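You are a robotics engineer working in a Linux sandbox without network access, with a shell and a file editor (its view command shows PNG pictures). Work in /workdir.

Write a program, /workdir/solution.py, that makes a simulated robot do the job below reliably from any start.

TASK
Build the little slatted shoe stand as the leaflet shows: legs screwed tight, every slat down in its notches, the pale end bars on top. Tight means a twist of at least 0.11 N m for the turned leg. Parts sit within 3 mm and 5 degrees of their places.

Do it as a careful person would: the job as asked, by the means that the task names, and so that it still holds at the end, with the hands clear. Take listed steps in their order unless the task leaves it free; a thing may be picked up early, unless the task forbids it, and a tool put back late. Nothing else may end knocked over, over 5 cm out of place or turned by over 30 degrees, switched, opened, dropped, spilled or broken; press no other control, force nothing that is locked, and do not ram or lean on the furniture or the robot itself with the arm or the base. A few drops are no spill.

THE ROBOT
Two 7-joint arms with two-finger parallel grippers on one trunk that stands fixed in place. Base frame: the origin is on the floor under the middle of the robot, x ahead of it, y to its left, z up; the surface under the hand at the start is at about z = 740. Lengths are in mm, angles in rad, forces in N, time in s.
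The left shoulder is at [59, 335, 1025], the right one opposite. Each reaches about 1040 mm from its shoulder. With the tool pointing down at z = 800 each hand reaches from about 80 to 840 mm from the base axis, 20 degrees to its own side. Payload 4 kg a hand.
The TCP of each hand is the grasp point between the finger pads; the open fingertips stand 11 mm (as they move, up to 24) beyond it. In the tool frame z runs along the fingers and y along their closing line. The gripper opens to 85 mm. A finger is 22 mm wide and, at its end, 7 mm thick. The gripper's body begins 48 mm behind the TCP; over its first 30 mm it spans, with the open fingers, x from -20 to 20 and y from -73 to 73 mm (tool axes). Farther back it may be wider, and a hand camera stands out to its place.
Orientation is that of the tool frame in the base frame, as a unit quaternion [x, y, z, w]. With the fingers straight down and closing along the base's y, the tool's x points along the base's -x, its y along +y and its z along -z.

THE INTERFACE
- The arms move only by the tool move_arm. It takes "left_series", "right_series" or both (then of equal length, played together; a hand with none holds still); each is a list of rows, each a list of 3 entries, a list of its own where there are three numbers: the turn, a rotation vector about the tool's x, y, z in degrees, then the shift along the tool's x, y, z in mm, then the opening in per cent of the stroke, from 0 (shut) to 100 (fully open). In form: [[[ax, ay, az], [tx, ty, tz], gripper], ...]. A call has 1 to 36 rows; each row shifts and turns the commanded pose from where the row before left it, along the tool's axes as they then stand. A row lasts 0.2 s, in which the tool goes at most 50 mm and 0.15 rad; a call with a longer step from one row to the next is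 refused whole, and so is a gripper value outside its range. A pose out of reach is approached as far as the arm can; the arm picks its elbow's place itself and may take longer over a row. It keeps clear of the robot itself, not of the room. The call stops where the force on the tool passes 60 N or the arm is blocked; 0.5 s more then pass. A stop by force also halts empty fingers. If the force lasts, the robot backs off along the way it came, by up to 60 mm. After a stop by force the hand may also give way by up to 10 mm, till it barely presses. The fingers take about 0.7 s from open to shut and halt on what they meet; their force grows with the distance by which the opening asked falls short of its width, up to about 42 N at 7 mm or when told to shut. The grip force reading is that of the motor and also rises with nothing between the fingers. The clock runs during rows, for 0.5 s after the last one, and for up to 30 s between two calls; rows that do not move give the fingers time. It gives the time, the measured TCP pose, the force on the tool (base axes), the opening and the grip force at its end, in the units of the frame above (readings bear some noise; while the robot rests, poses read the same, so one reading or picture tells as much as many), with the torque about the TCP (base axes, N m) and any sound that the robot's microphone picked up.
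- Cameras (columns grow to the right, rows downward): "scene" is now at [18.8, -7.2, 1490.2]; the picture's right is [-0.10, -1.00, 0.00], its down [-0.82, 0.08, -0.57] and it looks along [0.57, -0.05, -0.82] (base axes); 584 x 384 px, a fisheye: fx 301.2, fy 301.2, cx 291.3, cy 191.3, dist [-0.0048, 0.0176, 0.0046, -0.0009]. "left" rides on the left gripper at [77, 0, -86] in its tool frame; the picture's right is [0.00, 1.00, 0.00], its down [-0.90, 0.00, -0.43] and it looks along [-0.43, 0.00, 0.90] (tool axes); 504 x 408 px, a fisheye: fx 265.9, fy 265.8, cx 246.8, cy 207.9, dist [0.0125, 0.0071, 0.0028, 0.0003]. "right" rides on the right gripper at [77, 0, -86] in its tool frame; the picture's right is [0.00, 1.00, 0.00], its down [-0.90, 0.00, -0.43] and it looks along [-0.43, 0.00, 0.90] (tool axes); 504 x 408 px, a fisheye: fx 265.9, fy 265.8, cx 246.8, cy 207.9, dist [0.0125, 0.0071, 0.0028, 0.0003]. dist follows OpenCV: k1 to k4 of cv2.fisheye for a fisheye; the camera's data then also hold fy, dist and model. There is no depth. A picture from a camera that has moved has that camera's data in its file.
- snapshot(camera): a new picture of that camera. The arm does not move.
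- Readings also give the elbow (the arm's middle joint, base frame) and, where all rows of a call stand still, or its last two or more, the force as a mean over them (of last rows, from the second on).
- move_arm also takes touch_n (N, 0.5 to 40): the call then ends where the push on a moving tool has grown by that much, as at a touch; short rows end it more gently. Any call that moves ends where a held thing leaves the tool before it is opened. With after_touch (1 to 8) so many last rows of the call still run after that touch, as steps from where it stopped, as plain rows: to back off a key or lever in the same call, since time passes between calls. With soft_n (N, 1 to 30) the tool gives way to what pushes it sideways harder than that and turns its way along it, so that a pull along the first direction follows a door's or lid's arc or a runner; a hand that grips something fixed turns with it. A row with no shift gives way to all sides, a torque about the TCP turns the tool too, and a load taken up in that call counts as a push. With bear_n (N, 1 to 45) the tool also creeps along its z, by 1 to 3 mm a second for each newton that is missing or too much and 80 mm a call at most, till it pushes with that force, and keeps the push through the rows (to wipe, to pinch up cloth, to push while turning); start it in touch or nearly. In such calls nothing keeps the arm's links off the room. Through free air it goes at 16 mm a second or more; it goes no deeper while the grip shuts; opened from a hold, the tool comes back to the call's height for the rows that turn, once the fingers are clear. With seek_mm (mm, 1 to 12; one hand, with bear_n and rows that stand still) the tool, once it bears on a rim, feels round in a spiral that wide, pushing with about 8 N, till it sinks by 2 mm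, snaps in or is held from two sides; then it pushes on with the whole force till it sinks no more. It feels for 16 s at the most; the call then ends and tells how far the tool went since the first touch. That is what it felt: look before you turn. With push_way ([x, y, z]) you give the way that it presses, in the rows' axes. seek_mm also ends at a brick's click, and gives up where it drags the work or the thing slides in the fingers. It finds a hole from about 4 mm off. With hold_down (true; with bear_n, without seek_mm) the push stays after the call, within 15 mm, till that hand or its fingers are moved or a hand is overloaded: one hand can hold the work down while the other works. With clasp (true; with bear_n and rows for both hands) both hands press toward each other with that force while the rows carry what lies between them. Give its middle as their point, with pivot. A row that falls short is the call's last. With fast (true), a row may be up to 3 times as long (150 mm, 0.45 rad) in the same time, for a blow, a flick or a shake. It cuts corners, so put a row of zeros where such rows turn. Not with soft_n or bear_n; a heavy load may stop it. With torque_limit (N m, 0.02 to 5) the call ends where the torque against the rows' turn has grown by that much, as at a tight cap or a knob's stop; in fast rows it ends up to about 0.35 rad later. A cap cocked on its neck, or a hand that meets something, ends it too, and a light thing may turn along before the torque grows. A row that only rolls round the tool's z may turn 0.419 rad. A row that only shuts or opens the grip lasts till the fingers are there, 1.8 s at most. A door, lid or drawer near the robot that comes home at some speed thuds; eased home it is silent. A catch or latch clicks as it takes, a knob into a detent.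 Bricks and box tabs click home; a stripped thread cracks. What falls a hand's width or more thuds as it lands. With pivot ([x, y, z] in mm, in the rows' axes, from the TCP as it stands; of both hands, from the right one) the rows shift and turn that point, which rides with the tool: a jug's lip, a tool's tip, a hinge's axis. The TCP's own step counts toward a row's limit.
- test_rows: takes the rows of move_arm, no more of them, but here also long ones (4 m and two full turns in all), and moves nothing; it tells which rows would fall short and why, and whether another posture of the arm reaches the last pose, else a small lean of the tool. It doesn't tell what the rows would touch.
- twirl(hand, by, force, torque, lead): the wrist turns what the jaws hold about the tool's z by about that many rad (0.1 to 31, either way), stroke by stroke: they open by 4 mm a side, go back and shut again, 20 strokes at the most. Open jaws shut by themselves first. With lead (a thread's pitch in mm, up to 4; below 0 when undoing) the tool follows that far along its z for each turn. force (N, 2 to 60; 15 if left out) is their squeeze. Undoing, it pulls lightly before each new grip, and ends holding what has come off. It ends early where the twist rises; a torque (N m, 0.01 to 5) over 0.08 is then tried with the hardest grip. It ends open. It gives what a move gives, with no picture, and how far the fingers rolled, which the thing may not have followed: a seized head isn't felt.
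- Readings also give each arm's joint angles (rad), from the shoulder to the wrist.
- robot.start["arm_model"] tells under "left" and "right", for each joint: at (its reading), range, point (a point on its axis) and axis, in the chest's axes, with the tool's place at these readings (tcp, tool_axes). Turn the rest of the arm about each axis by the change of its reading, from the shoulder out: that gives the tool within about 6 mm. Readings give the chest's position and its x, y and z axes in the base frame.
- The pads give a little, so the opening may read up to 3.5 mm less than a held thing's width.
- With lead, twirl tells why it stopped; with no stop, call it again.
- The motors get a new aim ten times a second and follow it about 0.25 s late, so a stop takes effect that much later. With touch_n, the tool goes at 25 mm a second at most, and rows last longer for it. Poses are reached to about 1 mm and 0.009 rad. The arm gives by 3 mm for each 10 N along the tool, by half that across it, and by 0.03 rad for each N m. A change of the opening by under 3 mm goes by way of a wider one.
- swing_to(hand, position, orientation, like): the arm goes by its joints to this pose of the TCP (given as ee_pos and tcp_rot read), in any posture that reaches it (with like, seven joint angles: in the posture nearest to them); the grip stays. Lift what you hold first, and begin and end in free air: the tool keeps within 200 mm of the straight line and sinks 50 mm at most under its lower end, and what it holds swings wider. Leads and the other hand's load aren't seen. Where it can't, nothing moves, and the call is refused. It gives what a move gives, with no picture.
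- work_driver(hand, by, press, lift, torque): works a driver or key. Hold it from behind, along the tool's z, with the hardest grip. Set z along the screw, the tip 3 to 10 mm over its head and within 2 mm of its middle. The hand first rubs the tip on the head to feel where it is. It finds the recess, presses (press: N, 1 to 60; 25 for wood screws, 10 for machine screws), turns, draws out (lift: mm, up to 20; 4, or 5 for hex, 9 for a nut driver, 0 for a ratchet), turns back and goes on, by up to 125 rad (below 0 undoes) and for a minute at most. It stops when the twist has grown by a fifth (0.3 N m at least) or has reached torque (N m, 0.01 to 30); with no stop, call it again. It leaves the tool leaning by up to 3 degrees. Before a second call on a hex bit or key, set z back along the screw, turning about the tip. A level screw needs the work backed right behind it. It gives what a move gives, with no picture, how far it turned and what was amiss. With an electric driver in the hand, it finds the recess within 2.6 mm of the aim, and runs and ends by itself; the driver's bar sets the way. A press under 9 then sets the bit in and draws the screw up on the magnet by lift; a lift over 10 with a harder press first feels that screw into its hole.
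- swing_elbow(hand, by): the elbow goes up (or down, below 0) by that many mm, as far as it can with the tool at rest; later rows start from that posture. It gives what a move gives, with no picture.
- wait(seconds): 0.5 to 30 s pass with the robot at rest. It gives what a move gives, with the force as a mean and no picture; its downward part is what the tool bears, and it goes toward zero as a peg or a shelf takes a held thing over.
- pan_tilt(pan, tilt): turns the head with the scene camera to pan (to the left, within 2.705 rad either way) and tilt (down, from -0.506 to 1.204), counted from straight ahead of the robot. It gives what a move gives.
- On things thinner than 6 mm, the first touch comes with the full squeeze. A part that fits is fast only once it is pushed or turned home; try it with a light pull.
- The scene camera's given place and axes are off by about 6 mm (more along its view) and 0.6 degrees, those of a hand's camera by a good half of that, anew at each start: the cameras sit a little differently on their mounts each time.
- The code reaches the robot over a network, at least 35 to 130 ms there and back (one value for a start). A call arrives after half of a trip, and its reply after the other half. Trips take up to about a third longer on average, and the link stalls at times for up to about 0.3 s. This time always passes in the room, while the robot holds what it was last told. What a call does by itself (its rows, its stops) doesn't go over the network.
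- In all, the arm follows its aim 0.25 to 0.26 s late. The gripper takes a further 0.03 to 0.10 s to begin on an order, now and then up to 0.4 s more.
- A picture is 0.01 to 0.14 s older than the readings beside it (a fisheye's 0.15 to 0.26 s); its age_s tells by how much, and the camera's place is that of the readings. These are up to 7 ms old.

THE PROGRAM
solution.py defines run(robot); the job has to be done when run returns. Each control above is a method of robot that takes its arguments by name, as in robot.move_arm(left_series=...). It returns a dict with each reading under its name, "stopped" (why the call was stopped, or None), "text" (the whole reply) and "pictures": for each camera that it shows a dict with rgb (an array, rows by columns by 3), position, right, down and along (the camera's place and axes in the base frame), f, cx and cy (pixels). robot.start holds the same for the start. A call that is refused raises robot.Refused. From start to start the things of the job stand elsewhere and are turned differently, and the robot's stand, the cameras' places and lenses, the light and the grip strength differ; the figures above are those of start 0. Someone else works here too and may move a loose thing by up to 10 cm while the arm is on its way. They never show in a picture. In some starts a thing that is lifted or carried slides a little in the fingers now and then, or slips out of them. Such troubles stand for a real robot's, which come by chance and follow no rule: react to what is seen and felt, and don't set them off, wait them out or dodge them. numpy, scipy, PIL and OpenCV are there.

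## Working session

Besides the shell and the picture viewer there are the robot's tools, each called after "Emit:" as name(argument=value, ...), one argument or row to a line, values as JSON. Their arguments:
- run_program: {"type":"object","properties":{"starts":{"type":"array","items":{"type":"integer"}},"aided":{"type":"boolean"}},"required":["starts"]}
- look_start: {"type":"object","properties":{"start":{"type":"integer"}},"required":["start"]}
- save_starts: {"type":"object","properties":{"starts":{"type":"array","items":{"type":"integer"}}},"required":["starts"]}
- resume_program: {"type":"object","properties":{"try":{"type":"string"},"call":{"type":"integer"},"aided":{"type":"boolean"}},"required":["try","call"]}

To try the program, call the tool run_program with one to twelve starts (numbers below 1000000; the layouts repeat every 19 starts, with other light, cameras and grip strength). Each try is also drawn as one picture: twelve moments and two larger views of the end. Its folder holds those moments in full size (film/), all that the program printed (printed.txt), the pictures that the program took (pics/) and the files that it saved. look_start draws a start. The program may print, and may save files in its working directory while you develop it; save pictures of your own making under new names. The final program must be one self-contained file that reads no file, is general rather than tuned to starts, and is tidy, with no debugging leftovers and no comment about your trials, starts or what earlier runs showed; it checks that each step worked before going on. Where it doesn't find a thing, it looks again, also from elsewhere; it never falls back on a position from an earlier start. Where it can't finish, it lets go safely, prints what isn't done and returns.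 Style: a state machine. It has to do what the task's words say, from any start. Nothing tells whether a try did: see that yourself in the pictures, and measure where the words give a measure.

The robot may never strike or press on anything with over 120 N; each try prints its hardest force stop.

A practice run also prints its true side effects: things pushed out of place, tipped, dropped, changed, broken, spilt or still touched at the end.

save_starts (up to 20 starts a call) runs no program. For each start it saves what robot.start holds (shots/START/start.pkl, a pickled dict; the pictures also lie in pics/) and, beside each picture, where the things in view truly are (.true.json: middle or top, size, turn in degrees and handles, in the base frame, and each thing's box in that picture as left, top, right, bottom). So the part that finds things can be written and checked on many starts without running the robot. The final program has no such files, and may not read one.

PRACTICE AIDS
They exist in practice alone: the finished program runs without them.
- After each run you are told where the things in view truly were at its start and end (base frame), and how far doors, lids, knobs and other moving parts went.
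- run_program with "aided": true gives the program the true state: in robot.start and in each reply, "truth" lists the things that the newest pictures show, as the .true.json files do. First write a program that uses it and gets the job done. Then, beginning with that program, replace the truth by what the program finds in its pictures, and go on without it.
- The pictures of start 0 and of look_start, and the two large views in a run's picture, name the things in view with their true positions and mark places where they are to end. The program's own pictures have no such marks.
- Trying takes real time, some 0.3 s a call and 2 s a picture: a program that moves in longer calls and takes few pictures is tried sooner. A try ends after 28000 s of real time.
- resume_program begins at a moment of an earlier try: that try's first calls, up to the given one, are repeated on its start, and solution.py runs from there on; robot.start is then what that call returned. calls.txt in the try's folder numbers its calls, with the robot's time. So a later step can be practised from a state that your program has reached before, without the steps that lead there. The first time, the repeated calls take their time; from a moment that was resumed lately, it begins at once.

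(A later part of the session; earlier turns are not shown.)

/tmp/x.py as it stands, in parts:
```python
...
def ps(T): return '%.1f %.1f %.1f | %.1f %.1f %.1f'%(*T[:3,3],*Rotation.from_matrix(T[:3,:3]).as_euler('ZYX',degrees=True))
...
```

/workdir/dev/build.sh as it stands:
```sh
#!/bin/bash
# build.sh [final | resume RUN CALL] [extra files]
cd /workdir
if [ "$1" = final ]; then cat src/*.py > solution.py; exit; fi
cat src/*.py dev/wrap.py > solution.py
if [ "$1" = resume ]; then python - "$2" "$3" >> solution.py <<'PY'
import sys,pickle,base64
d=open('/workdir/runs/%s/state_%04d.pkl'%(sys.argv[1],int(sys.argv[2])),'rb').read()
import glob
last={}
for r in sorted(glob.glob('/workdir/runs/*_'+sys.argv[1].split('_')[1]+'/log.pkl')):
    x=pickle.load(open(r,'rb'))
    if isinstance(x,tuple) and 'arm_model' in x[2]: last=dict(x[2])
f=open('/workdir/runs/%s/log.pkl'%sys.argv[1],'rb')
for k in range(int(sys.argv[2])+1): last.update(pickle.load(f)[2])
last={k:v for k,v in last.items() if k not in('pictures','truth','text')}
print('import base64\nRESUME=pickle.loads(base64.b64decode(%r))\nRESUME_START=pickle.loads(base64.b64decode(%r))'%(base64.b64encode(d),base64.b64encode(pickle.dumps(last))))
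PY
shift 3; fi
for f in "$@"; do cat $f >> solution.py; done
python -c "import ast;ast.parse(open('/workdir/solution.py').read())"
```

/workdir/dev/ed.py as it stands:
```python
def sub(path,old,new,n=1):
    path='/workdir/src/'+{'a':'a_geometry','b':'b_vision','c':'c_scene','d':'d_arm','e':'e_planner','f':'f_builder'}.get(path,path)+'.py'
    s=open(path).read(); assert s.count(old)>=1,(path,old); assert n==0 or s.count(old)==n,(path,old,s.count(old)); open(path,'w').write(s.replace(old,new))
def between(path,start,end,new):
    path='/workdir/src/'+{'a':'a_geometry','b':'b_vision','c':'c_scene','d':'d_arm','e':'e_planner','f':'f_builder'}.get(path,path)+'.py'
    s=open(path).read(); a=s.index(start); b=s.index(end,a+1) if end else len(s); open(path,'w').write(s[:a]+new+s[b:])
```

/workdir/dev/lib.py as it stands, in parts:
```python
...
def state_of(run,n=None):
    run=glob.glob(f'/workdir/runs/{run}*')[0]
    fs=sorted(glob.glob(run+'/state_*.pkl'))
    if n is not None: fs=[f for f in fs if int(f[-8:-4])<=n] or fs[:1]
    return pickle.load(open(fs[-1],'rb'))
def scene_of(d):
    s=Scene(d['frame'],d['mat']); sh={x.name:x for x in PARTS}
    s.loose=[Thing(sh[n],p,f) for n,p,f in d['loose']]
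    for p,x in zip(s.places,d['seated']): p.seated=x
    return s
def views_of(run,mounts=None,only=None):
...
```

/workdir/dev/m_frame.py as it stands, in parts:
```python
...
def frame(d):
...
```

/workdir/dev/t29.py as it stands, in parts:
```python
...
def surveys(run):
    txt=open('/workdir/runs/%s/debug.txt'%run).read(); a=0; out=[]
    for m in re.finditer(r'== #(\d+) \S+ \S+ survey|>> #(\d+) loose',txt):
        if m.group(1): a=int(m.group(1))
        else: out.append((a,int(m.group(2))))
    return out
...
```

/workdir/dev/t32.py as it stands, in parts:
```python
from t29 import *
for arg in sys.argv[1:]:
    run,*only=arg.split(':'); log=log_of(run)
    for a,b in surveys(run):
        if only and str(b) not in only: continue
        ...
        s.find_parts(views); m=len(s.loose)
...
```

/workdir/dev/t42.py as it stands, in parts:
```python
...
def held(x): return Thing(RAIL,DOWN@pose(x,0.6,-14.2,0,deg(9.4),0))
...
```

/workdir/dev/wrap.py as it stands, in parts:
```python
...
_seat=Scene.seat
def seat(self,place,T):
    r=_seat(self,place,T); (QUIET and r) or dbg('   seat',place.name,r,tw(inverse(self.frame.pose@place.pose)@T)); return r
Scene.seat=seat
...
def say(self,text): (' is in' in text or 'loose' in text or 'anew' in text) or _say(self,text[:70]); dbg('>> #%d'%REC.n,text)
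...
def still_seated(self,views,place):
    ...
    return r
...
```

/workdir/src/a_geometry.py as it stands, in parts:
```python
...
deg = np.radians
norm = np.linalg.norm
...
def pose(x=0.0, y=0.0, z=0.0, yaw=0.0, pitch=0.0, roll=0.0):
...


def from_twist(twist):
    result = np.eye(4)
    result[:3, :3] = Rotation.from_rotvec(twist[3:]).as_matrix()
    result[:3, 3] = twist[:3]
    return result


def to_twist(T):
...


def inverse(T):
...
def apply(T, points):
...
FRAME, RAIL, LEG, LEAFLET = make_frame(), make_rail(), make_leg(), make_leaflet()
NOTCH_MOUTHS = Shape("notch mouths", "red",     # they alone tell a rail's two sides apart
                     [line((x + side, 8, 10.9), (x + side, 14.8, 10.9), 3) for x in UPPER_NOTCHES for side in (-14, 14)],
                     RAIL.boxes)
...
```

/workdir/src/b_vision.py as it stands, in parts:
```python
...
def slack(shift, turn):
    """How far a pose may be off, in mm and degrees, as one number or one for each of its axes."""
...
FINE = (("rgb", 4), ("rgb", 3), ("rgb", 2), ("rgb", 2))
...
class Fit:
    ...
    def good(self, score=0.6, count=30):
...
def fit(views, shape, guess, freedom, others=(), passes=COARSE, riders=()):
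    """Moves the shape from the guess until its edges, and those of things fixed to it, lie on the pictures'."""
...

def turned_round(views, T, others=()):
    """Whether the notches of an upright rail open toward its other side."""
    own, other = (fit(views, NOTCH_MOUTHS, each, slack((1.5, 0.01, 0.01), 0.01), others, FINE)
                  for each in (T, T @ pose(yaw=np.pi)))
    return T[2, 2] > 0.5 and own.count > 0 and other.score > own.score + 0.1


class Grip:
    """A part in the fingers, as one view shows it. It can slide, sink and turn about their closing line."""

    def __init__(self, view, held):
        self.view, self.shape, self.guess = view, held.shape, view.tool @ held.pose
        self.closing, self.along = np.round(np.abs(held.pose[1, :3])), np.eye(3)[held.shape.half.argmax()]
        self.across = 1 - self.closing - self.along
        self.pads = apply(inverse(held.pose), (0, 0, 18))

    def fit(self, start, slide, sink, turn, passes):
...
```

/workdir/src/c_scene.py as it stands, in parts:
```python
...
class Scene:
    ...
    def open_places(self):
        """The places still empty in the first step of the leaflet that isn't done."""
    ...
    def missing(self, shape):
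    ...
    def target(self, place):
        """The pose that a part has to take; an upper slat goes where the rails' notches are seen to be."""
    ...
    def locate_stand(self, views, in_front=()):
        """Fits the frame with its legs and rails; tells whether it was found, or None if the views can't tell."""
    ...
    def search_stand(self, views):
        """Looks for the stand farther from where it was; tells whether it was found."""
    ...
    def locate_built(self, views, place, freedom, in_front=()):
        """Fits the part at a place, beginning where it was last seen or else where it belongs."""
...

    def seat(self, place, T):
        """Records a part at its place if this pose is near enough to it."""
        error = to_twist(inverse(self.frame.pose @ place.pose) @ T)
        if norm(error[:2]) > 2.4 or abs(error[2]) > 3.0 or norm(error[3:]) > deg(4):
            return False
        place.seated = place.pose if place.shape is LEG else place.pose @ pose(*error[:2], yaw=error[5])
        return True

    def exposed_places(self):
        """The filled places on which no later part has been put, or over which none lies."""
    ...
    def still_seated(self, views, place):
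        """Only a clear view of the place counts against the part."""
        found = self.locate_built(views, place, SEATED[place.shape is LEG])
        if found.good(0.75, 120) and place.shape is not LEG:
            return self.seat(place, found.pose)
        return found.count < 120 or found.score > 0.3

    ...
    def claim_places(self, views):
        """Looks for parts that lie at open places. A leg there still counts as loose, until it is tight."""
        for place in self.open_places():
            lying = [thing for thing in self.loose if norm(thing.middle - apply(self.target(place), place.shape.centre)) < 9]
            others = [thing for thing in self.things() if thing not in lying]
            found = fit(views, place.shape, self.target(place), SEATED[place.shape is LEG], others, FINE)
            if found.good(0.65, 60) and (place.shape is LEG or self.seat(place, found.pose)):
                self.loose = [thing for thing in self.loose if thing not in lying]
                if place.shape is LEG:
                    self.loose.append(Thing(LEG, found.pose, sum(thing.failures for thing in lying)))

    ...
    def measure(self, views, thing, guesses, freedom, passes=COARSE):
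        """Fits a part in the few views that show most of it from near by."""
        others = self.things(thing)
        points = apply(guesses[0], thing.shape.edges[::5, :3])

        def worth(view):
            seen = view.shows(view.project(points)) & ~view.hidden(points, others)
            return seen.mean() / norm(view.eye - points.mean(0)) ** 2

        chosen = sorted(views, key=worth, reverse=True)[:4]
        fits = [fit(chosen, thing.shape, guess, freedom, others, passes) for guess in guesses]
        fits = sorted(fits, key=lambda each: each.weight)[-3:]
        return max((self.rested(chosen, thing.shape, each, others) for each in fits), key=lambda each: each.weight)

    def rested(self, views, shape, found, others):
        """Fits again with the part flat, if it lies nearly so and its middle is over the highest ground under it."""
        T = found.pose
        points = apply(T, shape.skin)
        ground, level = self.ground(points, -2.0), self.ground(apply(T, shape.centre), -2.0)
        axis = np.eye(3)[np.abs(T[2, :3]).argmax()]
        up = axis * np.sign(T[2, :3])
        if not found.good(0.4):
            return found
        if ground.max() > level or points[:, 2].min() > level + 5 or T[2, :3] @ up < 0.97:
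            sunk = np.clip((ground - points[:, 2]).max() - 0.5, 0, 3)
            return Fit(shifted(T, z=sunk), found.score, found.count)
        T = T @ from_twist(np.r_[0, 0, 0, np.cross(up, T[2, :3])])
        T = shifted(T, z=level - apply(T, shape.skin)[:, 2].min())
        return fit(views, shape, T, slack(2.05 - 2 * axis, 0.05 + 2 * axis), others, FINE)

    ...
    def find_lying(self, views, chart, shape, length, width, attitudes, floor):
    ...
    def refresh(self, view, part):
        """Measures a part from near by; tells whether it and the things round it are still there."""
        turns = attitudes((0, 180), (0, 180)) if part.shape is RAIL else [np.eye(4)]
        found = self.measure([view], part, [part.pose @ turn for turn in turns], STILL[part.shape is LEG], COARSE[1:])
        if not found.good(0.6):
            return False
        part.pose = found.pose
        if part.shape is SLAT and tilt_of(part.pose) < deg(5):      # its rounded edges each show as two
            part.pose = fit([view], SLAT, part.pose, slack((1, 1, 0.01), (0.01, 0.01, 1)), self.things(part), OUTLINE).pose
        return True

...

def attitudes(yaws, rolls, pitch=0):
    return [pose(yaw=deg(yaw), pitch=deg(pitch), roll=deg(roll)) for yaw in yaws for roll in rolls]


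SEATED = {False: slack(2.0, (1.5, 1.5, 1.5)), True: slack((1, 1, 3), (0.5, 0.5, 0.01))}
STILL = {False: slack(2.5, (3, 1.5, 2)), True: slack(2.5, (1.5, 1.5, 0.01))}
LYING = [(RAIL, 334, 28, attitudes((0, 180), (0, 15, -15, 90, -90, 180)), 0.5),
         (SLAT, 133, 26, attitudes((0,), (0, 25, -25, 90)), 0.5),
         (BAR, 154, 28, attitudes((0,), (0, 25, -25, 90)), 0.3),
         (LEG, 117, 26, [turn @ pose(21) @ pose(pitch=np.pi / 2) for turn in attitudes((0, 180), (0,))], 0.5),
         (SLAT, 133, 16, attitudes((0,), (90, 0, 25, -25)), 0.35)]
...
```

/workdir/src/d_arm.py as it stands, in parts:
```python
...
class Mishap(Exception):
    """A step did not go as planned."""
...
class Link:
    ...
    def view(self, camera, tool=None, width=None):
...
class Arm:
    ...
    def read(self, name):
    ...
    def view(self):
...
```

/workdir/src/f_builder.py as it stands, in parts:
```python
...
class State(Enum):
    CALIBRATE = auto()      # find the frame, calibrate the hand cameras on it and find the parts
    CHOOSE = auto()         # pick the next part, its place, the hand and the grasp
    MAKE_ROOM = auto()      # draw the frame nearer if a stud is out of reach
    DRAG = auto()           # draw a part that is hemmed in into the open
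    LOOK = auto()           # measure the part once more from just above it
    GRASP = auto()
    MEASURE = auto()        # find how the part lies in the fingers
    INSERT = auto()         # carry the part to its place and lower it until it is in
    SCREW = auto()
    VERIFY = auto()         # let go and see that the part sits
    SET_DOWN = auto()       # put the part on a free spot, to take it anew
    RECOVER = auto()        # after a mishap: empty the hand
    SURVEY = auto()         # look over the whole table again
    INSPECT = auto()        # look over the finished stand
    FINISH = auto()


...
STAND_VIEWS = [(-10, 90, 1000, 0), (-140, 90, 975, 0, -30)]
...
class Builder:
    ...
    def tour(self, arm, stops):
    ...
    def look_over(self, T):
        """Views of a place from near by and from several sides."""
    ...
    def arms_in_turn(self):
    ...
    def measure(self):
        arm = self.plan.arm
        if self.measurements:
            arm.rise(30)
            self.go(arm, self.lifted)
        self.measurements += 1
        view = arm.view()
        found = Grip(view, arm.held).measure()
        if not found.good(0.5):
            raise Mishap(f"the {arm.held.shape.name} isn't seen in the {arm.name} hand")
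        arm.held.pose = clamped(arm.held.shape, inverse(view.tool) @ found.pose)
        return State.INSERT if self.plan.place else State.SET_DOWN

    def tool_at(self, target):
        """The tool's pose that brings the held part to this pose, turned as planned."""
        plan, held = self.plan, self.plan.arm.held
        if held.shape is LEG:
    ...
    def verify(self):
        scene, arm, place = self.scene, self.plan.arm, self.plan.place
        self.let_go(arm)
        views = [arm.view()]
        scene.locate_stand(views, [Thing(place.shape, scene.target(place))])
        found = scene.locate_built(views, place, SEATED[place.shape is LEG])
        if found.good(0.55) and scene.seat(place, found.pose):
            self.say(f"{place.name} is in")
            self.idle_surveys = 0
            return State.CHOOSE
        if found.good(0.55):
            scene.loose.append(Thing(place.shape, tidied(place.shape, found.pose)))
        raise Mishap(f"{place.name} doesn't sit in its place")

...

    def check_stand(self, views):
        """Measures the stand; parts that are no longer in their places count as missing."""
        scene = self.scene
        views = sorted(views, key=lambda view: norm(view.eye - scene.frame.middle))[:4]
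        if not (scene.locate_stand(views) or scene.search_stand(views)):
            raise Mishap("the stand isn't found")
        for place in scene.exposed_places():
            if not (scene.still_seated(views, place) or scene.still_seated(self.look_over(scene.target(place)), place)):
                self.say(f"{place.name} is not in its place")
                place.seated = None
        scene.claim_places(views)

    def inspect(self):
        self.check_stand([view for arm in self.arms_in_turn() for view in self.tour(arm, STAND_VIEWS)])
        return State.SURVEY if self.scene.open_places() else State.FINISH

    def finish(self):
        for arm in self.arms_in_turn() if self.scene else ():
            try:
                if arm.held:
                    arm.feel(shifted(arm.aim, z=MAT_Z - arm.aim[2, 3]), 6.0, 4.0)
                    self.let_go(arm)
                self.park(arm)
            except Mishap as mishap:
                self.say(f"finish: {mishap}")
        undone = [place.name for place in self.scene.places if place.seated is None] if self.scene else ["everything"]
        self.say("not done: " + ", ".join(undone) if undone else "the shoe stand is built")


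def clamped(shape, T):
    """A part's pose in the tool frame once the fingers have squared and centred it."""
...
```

```bash
cd /workdir/dev; python - <<'E'
from ed import *
between('b','def turned_round(','class Grip:','''def notch_turn(views, T, others=()):
    """The half turn that a flat rail's pose needs to have its notches where they are seen; None if it needs none."""
    def score(turn):
        return fit(views, NOTCH_MOUTHS, T @ turn, slack((1.5, 0.01, 0.01), 0.01), others, FINE).score

    turns = [turn for turn in attitudes((0, 180), (0, 180)) if (T @ turn)[2, 2] > 0.5]
    best = max(turns, key=score, default=np.eye(4))
    return best if best.trace() < 3 and score(best) > 0.35 else None


''')
between('c','''        fits = sorted(fits, key=lambda each: each.weight)[-3:]''','''    def rested(''','''        fits = sorted(fits, key=lambda each: each.weight)[-3:]
        found = max((self.rested(chosen, thing.shape, each, others) for each in fits), key=lambda each: each.weight)
        turn = notch_turn(chosen, found.pose, others) if thing.shape is RAIL and found.good(0.4) else None
        if turn is None:
            return found
        return self.rested(chosen, RAIL, fit(chosen, RAIL, found.pose @ turn, STILL[False], others, FINE), others)

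''')
sub('c','turns = attitudes((0, 180), (0, 180)) if part.shape is RAIL else [np.eye(4)]','turns = attitudes((0,), (0, 180) if part.shape is RAIL else (0,))')
sub('c','''def attitudes(yaws, rolls, pitch=0):
    return [pose(yaw=deg(yaw), pitch=deg(pitch), roll=deg(roll)) for yaw in yaws for roll in rolls]


''','')
sub('a','''def from_twist(''','''def attitudes(yaws, rolls):
    """All turns made of these angles in degrees."""
    return [pose(yaw=deg(yaw), roll=deg(roll)) for yaw in yaws for roll in rolls]


def from_twist(''')
sub('f','''        arm.held.pose = clamped(arm.held.shape, inverse(view.tool) @ found.pose)
''','''        arm.held.pose = clamped(arm.held.shape, inverse(view.tool) @ found.pose)
        turn = notch_turn([view], found.pose) if arm.held.shape is RAIL else None
        if turn is not None:
            arm.held.pose = arm.held.pose @ turn
            raise Mishap("the rail lies the other way round")
''')
E
grep -n "attitudes" ../src/*.py | cut -c1-150
cat > t48.py <<'E'
from t29 import *
run,k='025_start183',342
d=state_of(run,k); s=scene_of(d); v=views_of(run,d['mounts'],{k})[0][k]
for t in s.loose:
    if t.shape is RAIL:
        T0=t.pose
        for turn in attitudes((0,180),(0,180)):
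            t.pose=T0@turn; r=s.refresh(v,t); print(ps(T0@turn),'->',r,ps(t.pose))
E
export OMP_NUM_THREADS=1; (timeout 500 python t48.py > /tmp/a.txt 2>&1 &  timeout 500 python t32.py 024_start24:49 025_start183:90 > /tmp/b.txt 2>&1; wait); cat /tmp/a.txt /tmp/b.txt
```

```text
../src/a_geometry.py:41:def attitudes(yaws, rolls):
../src/b_vision.py:256:    turns = [turn for turn in attitudes((0, 180), (0, 180)) if (T @ turn)[2, 2] > 0.5]
../src/c_scene.py:323:    def find_lying(self, views, chart, shape, length, width, attitudes, floor):
../src/c_scene.py:327:            guesses = [self.laid(shape, pose(x, y, 0, yaw) @ attitude @ pose(*-shape.centre)) for attitude in attitudes]
../src/c_scene.py:386:        turns = attitudes((0,), (0, 180) if part.shape is RAIL else (0,))
../src/c_scene.py:419:        for shape, length, width, attitudes, floor in LYING:
../src/c_scene.py:421:                self.find_lying(views, chart, shape, length, width, attitudes, floor)
../src/c_scene.py:427:LYING = [(RAIL, 334, 28, attitudes((0, 180), (0, 15, -15, 90, -90, 180)), 0.5),
../src/c_scene.py:428:         (SLAT, 133, 26, attitudes((0,), (0, 25, -25, 90)), 0.5),
../src/c_scene.py:429:         (BAR, 154, 28, attitudes((0,), (0, 25, -25, 90)), 0.3),
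../src/c_scene.py:430:         (LEG, 117, 26, [turn @ pose(21) @ pose(pitch=np.pi / 2) for turn in attitudes((0, 180), (0,))], 0.5),
../src/c_scene.py:431:         (SLAT, 133, 16, attitudes((0,), (90, 0, 25, -25)), 0.35)]
../src/c_scene.py:432:FALLEN = {SLAT: attitudes((0,), (0, 35, -35, 90)), BAR: attitudes((0,), (0, 35, -35, 90)),
../src/c_scene.py:433:          RAIL: attitudes((0, 180), (0, 45, -45, 90, -90, 135, -135, 180)),
../src/c_scene.py:434:          LEG: [turn @ pose(pitch=np.pi / 2) @ pose(z=-LEG_SHOULDER / 2) for turn in attitudes((0, 180), (0,))]}
516.3 -406.6 755.8 | 5.6 -0.7 10.2 -> True 517.6 -406.9 756.8 | -174.5 1.1 -10.4
516.3 -406.6 755.8 | 5.6 -0.7 -169.8 -> True 517.6 -406.9 756.8 | -174.5 1.1 -10.4
516.3 -406.6 755.8 | -174.4 0.7 -10.2 -> True 517.6 -406.9 756.9 | -174.5 1.2 -10.4
516.3 -406.6 755.8 | -174.4 0.7 169.8 -> True 517.6 -406.9 756.9 | -174.5 1.2 -10.4
024_start24 49 22 missing [0, 0, 0, 0] 33s worst 1.4 rails ['0/0', '0/0'] was ['-180/2', '0/-2']
025_start183 90 42 missing [0, 0, 0, 0] 46s worst 1.0 rails ['-0/0', '-174/0'] was ['-0/0', '-174/0']
```

```bash
cd /workdir/dev; python - <<'E'
from ed import *
sub('c','def find_lying(self, views, chart, shape, length, width, attitudes, floor):','def find_lying(self, views, chart, shape, length, width, turns, floor):')
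sub('c','pose(x, y, 0, yaw) @ attitude @ pose(*-shape.centre)) for attitude in attitudes]','pose(x, y, 0, yaw) @ turn @ pose(*-shape.centre)) for turn in turns]')
sub('c','''        for shape, length, width, attitudes, floor in LYING:
            if self.missing(shape) > 0:
                self.find_lying(views, chart, shape, length, width, attitudes, floor)''','''        for shape, *search in LYING:
            if self.missing(shape) > 0:
                self.find_lying(views, chart, shape, *search)''')
E
cat > t49.py <<'E'
from t29 import *
for run in sys.argv[1:]:
    txt=open('/workdir/runs/%s/debug.txt'%run).read()
    m=re.findall(r'== #(\d+) \S+ \S+ inspect',txt)
    if not m: continue
    a=int(m[-1]); d=state_of(run,a); s=scene_of(d)
    vs=list(views_of(run,d['mounts'],set(range(a+1,a+12)))[0].values())[:4]
    s.locate_stand(vs); out=[]
    for p in s.steps[3]+s.steps[4]:
        f=s.locate_built(vs,p,SEATED[False]); T=inverse(s.frame.pose@p.pose)@f.pose
        e=apply(T,[(-60,0,0),(60,0,0)])[:,2]; out.append('%.1f/%.1f r%.1f(%.2f)'%(*e,np.degrees(to_twist(T)[3]),f.score))
    print(run[4:],' '.join(out),flush=True)
E
export OMP_NUM_THREADS=1; (timeout 500 python t49.py $(ls ../runs | grep ^025) > /tmp/a.txt 2>&1 &  timeout 500 python t49.py $(ls ../runs | grep -E "^024|^018") > /tmp/b.txt 2>&1; wait); cat /tmp/a.txt /tmp/b.txt
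```

```text
start129 1.4/0.9 r0.6(0.89) 1.0/0.4 r-0.5(0.90) 1.3/0.7 r0.4(0.86) 1.2/0.8 r-0.1(0.86) 1.1/0.3 r0.2(0.85) 0.7/0.3 r-0.1(0.85) 1.2/0.6 r0.8(0.96) 1.1/0.6 r-0.8(0.95)
start130 -0.2/-0.4 r0.9(0.87) 0.8/-0.4 r-0.1(0.90) 0.5/0.2 r-0.3(0.89) 0.7/0.8 r-0.1(0.85) 0.5/0.6 r-0.4(0.87) 1.1/0.6 r-0.6(0.85) 0.7/0.2 r0.8(0.97) 0.9/0.5 r-0.4(0.94)
start180 0.5/0.8 r1.0(0.86) 0.5/0.4 r0.3(0.90) 0.8/0.7 r0.4(0.90) 1.1/0.7 r0.3(0.87) 1.3/0.3 r0.1(0.83) 1.1/0.2 r-0.2(0.88) 1.1/0.3 r0.1(0.97) 0.9/0.3 r-0.3(0.93)
start183 6.0/0.3 r1.0(0.88) 5.3/0.6 r0.4(0.71) 6.2/0.3 r0.1(0.90) 6.3/0.7 r-0.7(0.88) 6.6/0.5 r-0.7(0.80) 6.2/0.9 r-1.3(0.80) 0.8/0.2 r0.5(0.94) 0.8/0.3 r-1.2(0.93)
start24 0.5/1.0 r0.7(0.82) 0.6/0.5 r0.0(0.85) 1.0/0.7 r-0.4(0.85) 1.1/0.7 r-0.8(0.87) 1.1/0.4 r-0.9(0.83) 0.8/0.4 r-1.3(0.88) 1.3/0.8 r1.3(0.89) 1.0/0.5 r-0.5(0.95)
start35 0.7/0.1 r2.1(0.89) 1.3/0.0 r0.7(0.83) 1.2/0.2 r0.2(0.84) 1.2/0.5 r-0.5(0.85) 1.1/0.2 r-0.7(0.79) 0.6/0.4 r-1.0(0.82) 1.0/0.4 r1.1(0.92) 1.2/0.6 r-1.0(0.89)
start18 0.8/1.0 r1.5(0.81) 0.4/0.5 r0.4(0.88) 0.7/0.6 r-0.0(0.89) 1.2/0.7 r-0.3(0.91) 1.0/0.3 r-0.5(0.87) 0.9/0.6 r-1.0(0.91) 1.6/0.8 r0.7(0.95) 1.0/0.5 r-0.5(0.94)
start25 1.0/0.5 r1.2(0.89) 0.6/0.4 r0.9(0.90) 0.8/0.3 r0.4(0.88) 0.6/0.6 r0.1(0.88) 0.6/0.3 r-0.6(0.90) 1.0/0.5 r-0.3(0.91) 0.7/0.3 r0.6(0.93) 1.4/0.7 r-0.7(0.92)
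start27 0.7/0.4 r1.7(0.87) 1.0/0.4 r1.4(0.88) 1.2/0.3 r0.7(0.87) 0.8/0.6 r0.5(0.85) 1.0/-0.0 r-0.4(0.85) 0.4/0.2 r-0.2(0.87) 0.8/0.4 r0.9(0.93) 1.2/0.6 r-1.0(0.90)
start28 0.9/0.5 r0.9(0.89) 0.2/0.5 r0.5(0.84) 0.6/0.5 r0.7(0.88) 1.2/0.6 r0.5(0.86) 0.5/0.2 r-0.2(0.87) 0.9/0.2 r-0.5(0.87) 1.2/0.9 r0.5(0.95) 1.0/0.6 r-0.6(0.92)
start30 0.7/0.8 r1.0(0.86) 0.3/0.4 r0.5(0.86) 0.8/0.5 r0.1(0.84) 0.9/0.6 r-0.1(0.88) 1.0/0.3 r-0.3(0.70) 1.0/0.1 r-0.0(0.91) 1.1/0.3 r0.5(0.95) 0.9/0.2 r-0.5(0.92)
start33 1.2/0.8 r-0.1(0.87) 0.7/0.6 r-0.1(0.87) 0.7/1.0 r-0.3(0.84) 1.4/0.7 r-0.1(0.79) 1.1/0.3 r-0.2(0.85) 0.9/0.2 r-0.0(0.88) 1.0/0.3 r0.4(0.93) 1.3/0.1 r-0.5(0.89)
start140 0.8/0.7 r1.1(0.81) -0.1/-0.1 r0.1(0.93) 0.1/0.3 r0.5(0.77) 0.6/0.2 r0.0(0.86) 0.5/-0.4 r-0.1(0.86) 0.7/-0.5 r0.0(0.88) 0.4/-0.4 r0.6(0.93) 0.3/-0.9 r-0.5(0.91)
start36 1.0/0.4 r1.0(0.86) 1.0/0.5 r-0.2(0.87) 1.3/1.0 r-0.8(0.79) 1.9/1.0 r-0.7(0.84) 1.2/0.7 r-1.0(0.82) 1.4/0.6 r-1.0(0.84) 1.0/0.6 r0.9(0.86) 1.5/0.9 r-1.0(0.90)
start39 0.4/0.3 r0.9(0.93) 0.5/0.3 r0.6(0.86) 0.9/0.3 r-0.1(0.90) 0.8/0.4 r-0.7(0.87) 0.4/0.0 r-0.7(0.87) 0.7/0.5 r-1.5(0.88) 1.0/0.6 r0.7(0.93) 1.1/0.6 r-0.9(0.92)
start79 0.5/0.2 r2.1(0.88) 1.0/0.3 r0.2(0.58) 0.9/0.6 r-0.6(0.85) 1.2/1.0 r-0.6(0.79) 0.7/0.7 r-0.8(0.81) 0.7/0.9 r-1.0(0.79) 0.9/0.6 r1.0(0.91) 1.0/0.9 r-0.7(0.93)
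```

```bash
cd /workdir/dev; cat > t50.py <<'E'
from t29 import *
for run in sys.argv[1:]:
    for a,b in surveys(run)[1:4]:
        d=state_of(run,b); s=scene_of(d)
        vs=list(views_of(run,d['mounts'],set(range(a+1,a+28)))[0].values())[:12]
        vs=sorted(vs,key=lambda v:norm(v.eye-s.frame.middle))[:4]
        out=[]
        for p in s.exposed_places():
            if p.shape is LEG: continue
            f=s.locate_built(vs,p,SEATED[False]); T=inverse(s.frame.pose@p.pose)@f.pose; h=p.shape.half[0]-6
            e=apply(T,[(-h,0,0),(h,0,0)])[:,2]; out.append('%s%.1f/%.1f(%.2f n%d)'%(p.name[0],*e,f.score,f.count))
        if out: print(run[4:],a,' '.join(out),flush=True)
E
export OMP_NUM_THREADS=1; (timeout 500 python t50.py $(ls ../runs | grep ^025) > /tmp/a.txt 2>&1 &  timeout 500 python t50.py $(ls ../runs | grep -E "^024") > /tmp/b.txt 2>&1; wait); cat /tmp/a.txt /tmp/b.txt
```

```text
start129 95 l0.7/1.0(0.84 n155) l0.6/0.7(0.90 n170)
start129 390 u2.2/-1.2(0.89 n73) u1.0/-1.7(0.89 n73)
start130 74 l0.0/0.4(0.93 n158)
start130 107 l-0.4/0.5(0.95 n153)
start180 419 u0.4/-1.3(0.86 n76) u0.6/-1.1(0.96 n75) u0.5/0.9(0.96 n126) u0.9/0.4(0.85 n151) u1.0/-0.9(0.93 n93) u1.8/-1.6(0.90 n74)
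start180 468 u0.4/-1.6(0.91 n76) u0.2/-1.2(0.86 n74) u0.5/0.8(0.94 n124) u0.8/0.4(0.91 n152) u0.9/-0.8(0.88 n95) u1.7/-1.6(0.91 n75) e0.4/1.3(0.92 n113)
start182 175 l-0.1/0.7(0.84 n156) l-0.2/-0.2(0.74 n163) l-0.5/0.0(0.82 n164) l-0.7/-0.1(0.83 n164) l-0.6/-0.6(0.72 n145)
start182 447 u0.4/-1.7(0.81 n73) u0.0/-1.3(0.88 n78) u0.5/0.5(0.89 n136) u1.2/0.2(0.82 n150) u1.1/-1.4(0.72 n94) u1.3/-2.6(0.91 n73)
start182 534 u-0.9/-1.5(0.85 n72) u0.3/-1.0(0.88 n76) u0.7/1.2(0.91 n127) u1.3/0.6(0.76 n151) u1.3/-1.0(0.68 n93) u1.3/-2.6(0.87 n73) e1.4/0.2(0.95 n106)
start183 135 l0.4/0.7(0.86 n167) l0.3/0.5(0.82 n167)
start183 468 u1.5/-0.3(0.74 n74) u0.0/0.0(0.76 n83) u6.1/0.6(0.94 n144) u1.2/-0.7(0.77 n73)
start183 531 u1.5/-0.1(0.73 n74) u2.9/-0.5(0.80 n80) u2.2/1.7(0.53 n139) u1.9/0.3(0.60 n151) u1.4/-0.5(0.79 n72)
start24 371 u1.3/-1.5(0.85 n74) u1.0/0.5(0.89 n154) u0.8/-0.2(0.93 n95)
start24 403 u1.3/-1.4(0.86 n73) u0.8/0.3(0.91 n151) u0.7/-0.7(0.87 n91)
start24 510 u0.6/-2.0(0.82 n73) u0.5/-0.7(0.94 n87) u0.8/0.1(0.83 n144) u0.6/0.1(0.91 n153) u0.6/-1.0(0.97 n90) u0.5/-2.1(0.93 n75)
start35 214 l-0.2/0.1(0.79 n151) l-0.3/0.1(0.92 n167) l0.5/-0.1(0.70 n168) l-0.2/0.4(0.78 n167) l-0.3/0.4(0.85 n170)
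start35 510 u2.8/-1.1(0.88 n74) u-0.2/-0.4(0.77 n89) u1.0/-0.0(0.71 n145) u1.1/0.0(0.83 n155) u1.4/-1.9(0.91 n100) u-0.2/-2.5(0.84 n74)
start129 413 u2.2/-2.2(0.88 n74) u1.4/-0.6(0.97 n103) u0.7/0.4(0.96 n159) u1.8/-1.9(0.90 n99) u2.1/-2.6(0.89 n74)
start129 481 u2.3/-2.1(0.88 n74) u0.5/0.4(0.87 n103) u0.6/0.4(0.89 n157) u1.8/-1.8(0.91 n99) u1.8/-2.4(0.83 n73)
start130 211 l0.1/-1.2(0.88 n148) l-0.5/-0.3(0.93 n163) l-0.2/0.0(0.87 n167) l-0.1/-0.1(0.90 n166) l-1.2/0.1(0.87 n147)
start130 236 l0.6/-0.7(0.92 n148) l0.0/0.0(0.88 n166) l0.2/0.2(0.80 n168) l0.0/0.3(0.86 n168) l-0.1/-0.0(0.93 n149)
start24 110 l0.3/0.7(0.81 n168) l0.5/0.6(0.85 n170) l-0.7/0.3(0.80 n151)
start24 293 l0.2/0.4(0.73 n153) l0.2/0.2(0.78 n168) l0.2/0.4(0.89 n170) l0.3/0.3(0.87 n170) l-0.0/-0.5(0.79 n144)
start24 338 l0.3/1.0(0.73 n150) l0.3/0.3(0.75 n168) l0.2/0.4(0.86 n168) l0.3/0.3(0.85 n170) l-0.1/-0.5(0.76 n143)
start35 205 l-0.4/-0.2(0.79 n154) l-0.4/-0.3(0.90 n165) l0.1/-0.3(0.79 n165) l-0.4/0.1(0.80 n167) l0.5/-0.7(0.78 n147)
start35 252 l-0.1/-0.4(0.83 n150) l-0.5/-0.4(0.89 n165) l0.3/-0.4(0.71 n164) l-0.4/0.0(0.76 n167) l0.2/-0.8(0.76 n149)
start35 301 l-0.4/-0.7(0.83 n149) l-0.7/-0.3(0.93 n164) l0.0/-0.2(0.72 n165) l-0.4/0.2(0.79 n167) l0.5/-0.7(0.72 n147)
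start36 186 l1.0/0.7(0.70 n150) l0.5/0.3(0.84 n167) l0.8/0.6(0.75 n167) l0.7/0.6(0.83 n169) l-0.0/0.8(0.83 n162)
start36 385 r1.2/0.1(0.81 n278)
start39 353 u2.2/-1.1(0.92 n78) u0.8/0.5(0.83 n153) u0.7/-1.4(0.82 n77)
start79 73 l-0.1/0.4(0.81 n167)
```

```bash
cd /workdir/dev; python - <<'E'
from ed import *
between('c','    def seat(self, place, T):','        place.seated = place.pose if','''    def seat(self, place, T, rise=np.inf):
        """Records a part at its place if this pose is near enough to it, with neither end higher than `rise`."""
        error = to_twist(inverse(self.frame.pose @ place.pose) @ T)
        if norm(error[:2]) > 2.4 or abs(error[2]) > 3.0 or norm(error[3:]) > deg(4):
            return False
        if error[2] + abs(error[4]) * place.shape.half[0] > rise:
            return False
''')
sub('c','''        if found.good(0.75, 120) and place.shape is not LEG:
            return self.seat(place, found.pose)''','''        if found.good(0.68, 120) and place.shape is not LEG:
            return self.seat(place, found.pose, END_RISE)''')
sub('c','(place.shape is LEG or self.seat(place, found.pose)):','(place.shape is LEG or self.seat(place, found.pose, END_RISE)):')
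sub('c','''SEATED = {False''','''END_RISE = 3.5      # views from several sides tell an end that is this high from one that is down
SEATED = {False''')
sub('f','''        found = scene.locate_built(views, place, SEATED[place.shape is LEG])
        if found.good(0.55) and scene.seat(place, found.pose):
            self.say(f"{place.name} is in")
            self.idle_surveys = 0
            return State.CHOOSE''','''        found, ends_step = scene.locate_built(views, place, SEATED[place.shape is LEG]), scene.open_places() == [place]
        if found.good(0.55) and scene.seat(place, found.pose):
            self.say(f"{place.name} is in")
            self.idle_surveys = 0
            return State.INSPECT if ends_step else State.CHOOSE''')
between('f','    def check_stand(','    def finish(','''    def check_stand(self, views):
        """Measures the stand, and gives the places whose parts are no longer in them; these count as open."""
        scene, faults = self.scene, []
        views = sorted(views, key=lambda view: norm(view.eye - scene.frame.middle))[:4]
        if not (scene.locate_stand(views) or scene.search_stand(views)):
            raise Mishap("the stand isn't found")
        for place in scene.exposed_places():
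            if not (scene.still_seated(views, place) or scene.still_seated(self.look_over(scene.target(place)), place)):
                self.say(f"{place.name} is not in its place")
                place.seated = None
                faults.append(place)
        scene.claim_places(views)
        return faults

    def inspect(self):
        if self.check_stand([view for arm in self.arms_in_turn() for view in self.tour(arm, STAND_VIEWS)]):
            raise Mishap("the stand has to be put right")
        return State.CHOOSE if self.scene.open_places() else State.FINISH

''')
sub('f','INSPECT = auto()        # look over the finished stand','INSPECT = auto()        # look over the stand from several sides, after each step of the leaflet')
E
sed -i 's/^def seat(self,place,T):/def seat(self,place,T,rise=np.inf):/; s/r=_seat(self,place,T);/r=_seat(self,place,T,rise);/' wrap.py; bash build.sh; cat x5.py
```

```text
# ---- forced drops (practice only)
import zlib
P_DROP={'slat':0.4,'leg':0.6,'rail':0.5,'end bar':0.5}; LOW={'slat':0.5,'leg':0.15,'rail':0.3,'end bar':0.4}; LAST='rail'; FIRST=0
MOST_MISHAPS=30
_insert0=Builder.insert
def _insert(self):
    if not hasattr(self,'rng'): self.rng=np.random.default_rng(zlib.crc32(np.array(REC.start['left_ee_pos']).tobytes()+np.array(REC.start['left_ft_force']).tobytes())); self.seen=set()
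    scene,arm,place=self.scene,self.plan.arm,self.plan.place
    key=sum(p.seated is not None for p in scene.places)
    if key not in self.seen and key>=FIRST:
        self.seen.add(key)
        if self.rng.random()<P_DROP[place.shape.name]:
            poses=self.planner.route(arm,shifted(self.tool_at(scene.target(place)),z=place.depth+HOVER))
            k=max(int(round(self.rng.uniform(LOW[place.shape.name],1.0)*len(poses))),1)
            arm.move(*poses[:k])
            dbg('>> #%d FORCED'%REC.n,place.name,'%d/%d'%(k,len(poses)),ps(arm.tool@arm.held.pose))
            held,arm.held=arm.held,None
            arm.grip(arm.width+12); arm.move(shifted(arm.aim,z=25)); arm.held=held; arm.grip(0); arm.held=None
            raise Mishap('forced')
    return _insert0(self)
Builder.insert=_insert
_choose0=Builder.choose
def _choose(self):
    o=self.scene.open_places()
    if o and o[0].shape.name==LAST: return State.FINISH
    return _choose0(self)
Builder.choose=_choose
_ff=Scene.find_fallen
def _find_fallen(self,views,shape):
    pickle.dump(dict(frame=self.frame.pose,mat=self.mat.pose,loose=[(t.shape.name,t.pose,t.failures) for t in self.loose],seated=[p.seated for p in self.places],n=len(views),shape=shape.name),open('fallen_%04d.pkl'%REC.n,'wb'))
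    n=len(self.loose); t0=time.time(); _ff(self,views,shape)
    dbg('>> #%d fallen'%REC.n,shape.name,[ps(t.pose) for t in self.loose[n:]],'%.0fs'%(time.time()-t0))
Scene.find_fallen=_find_fallen
```

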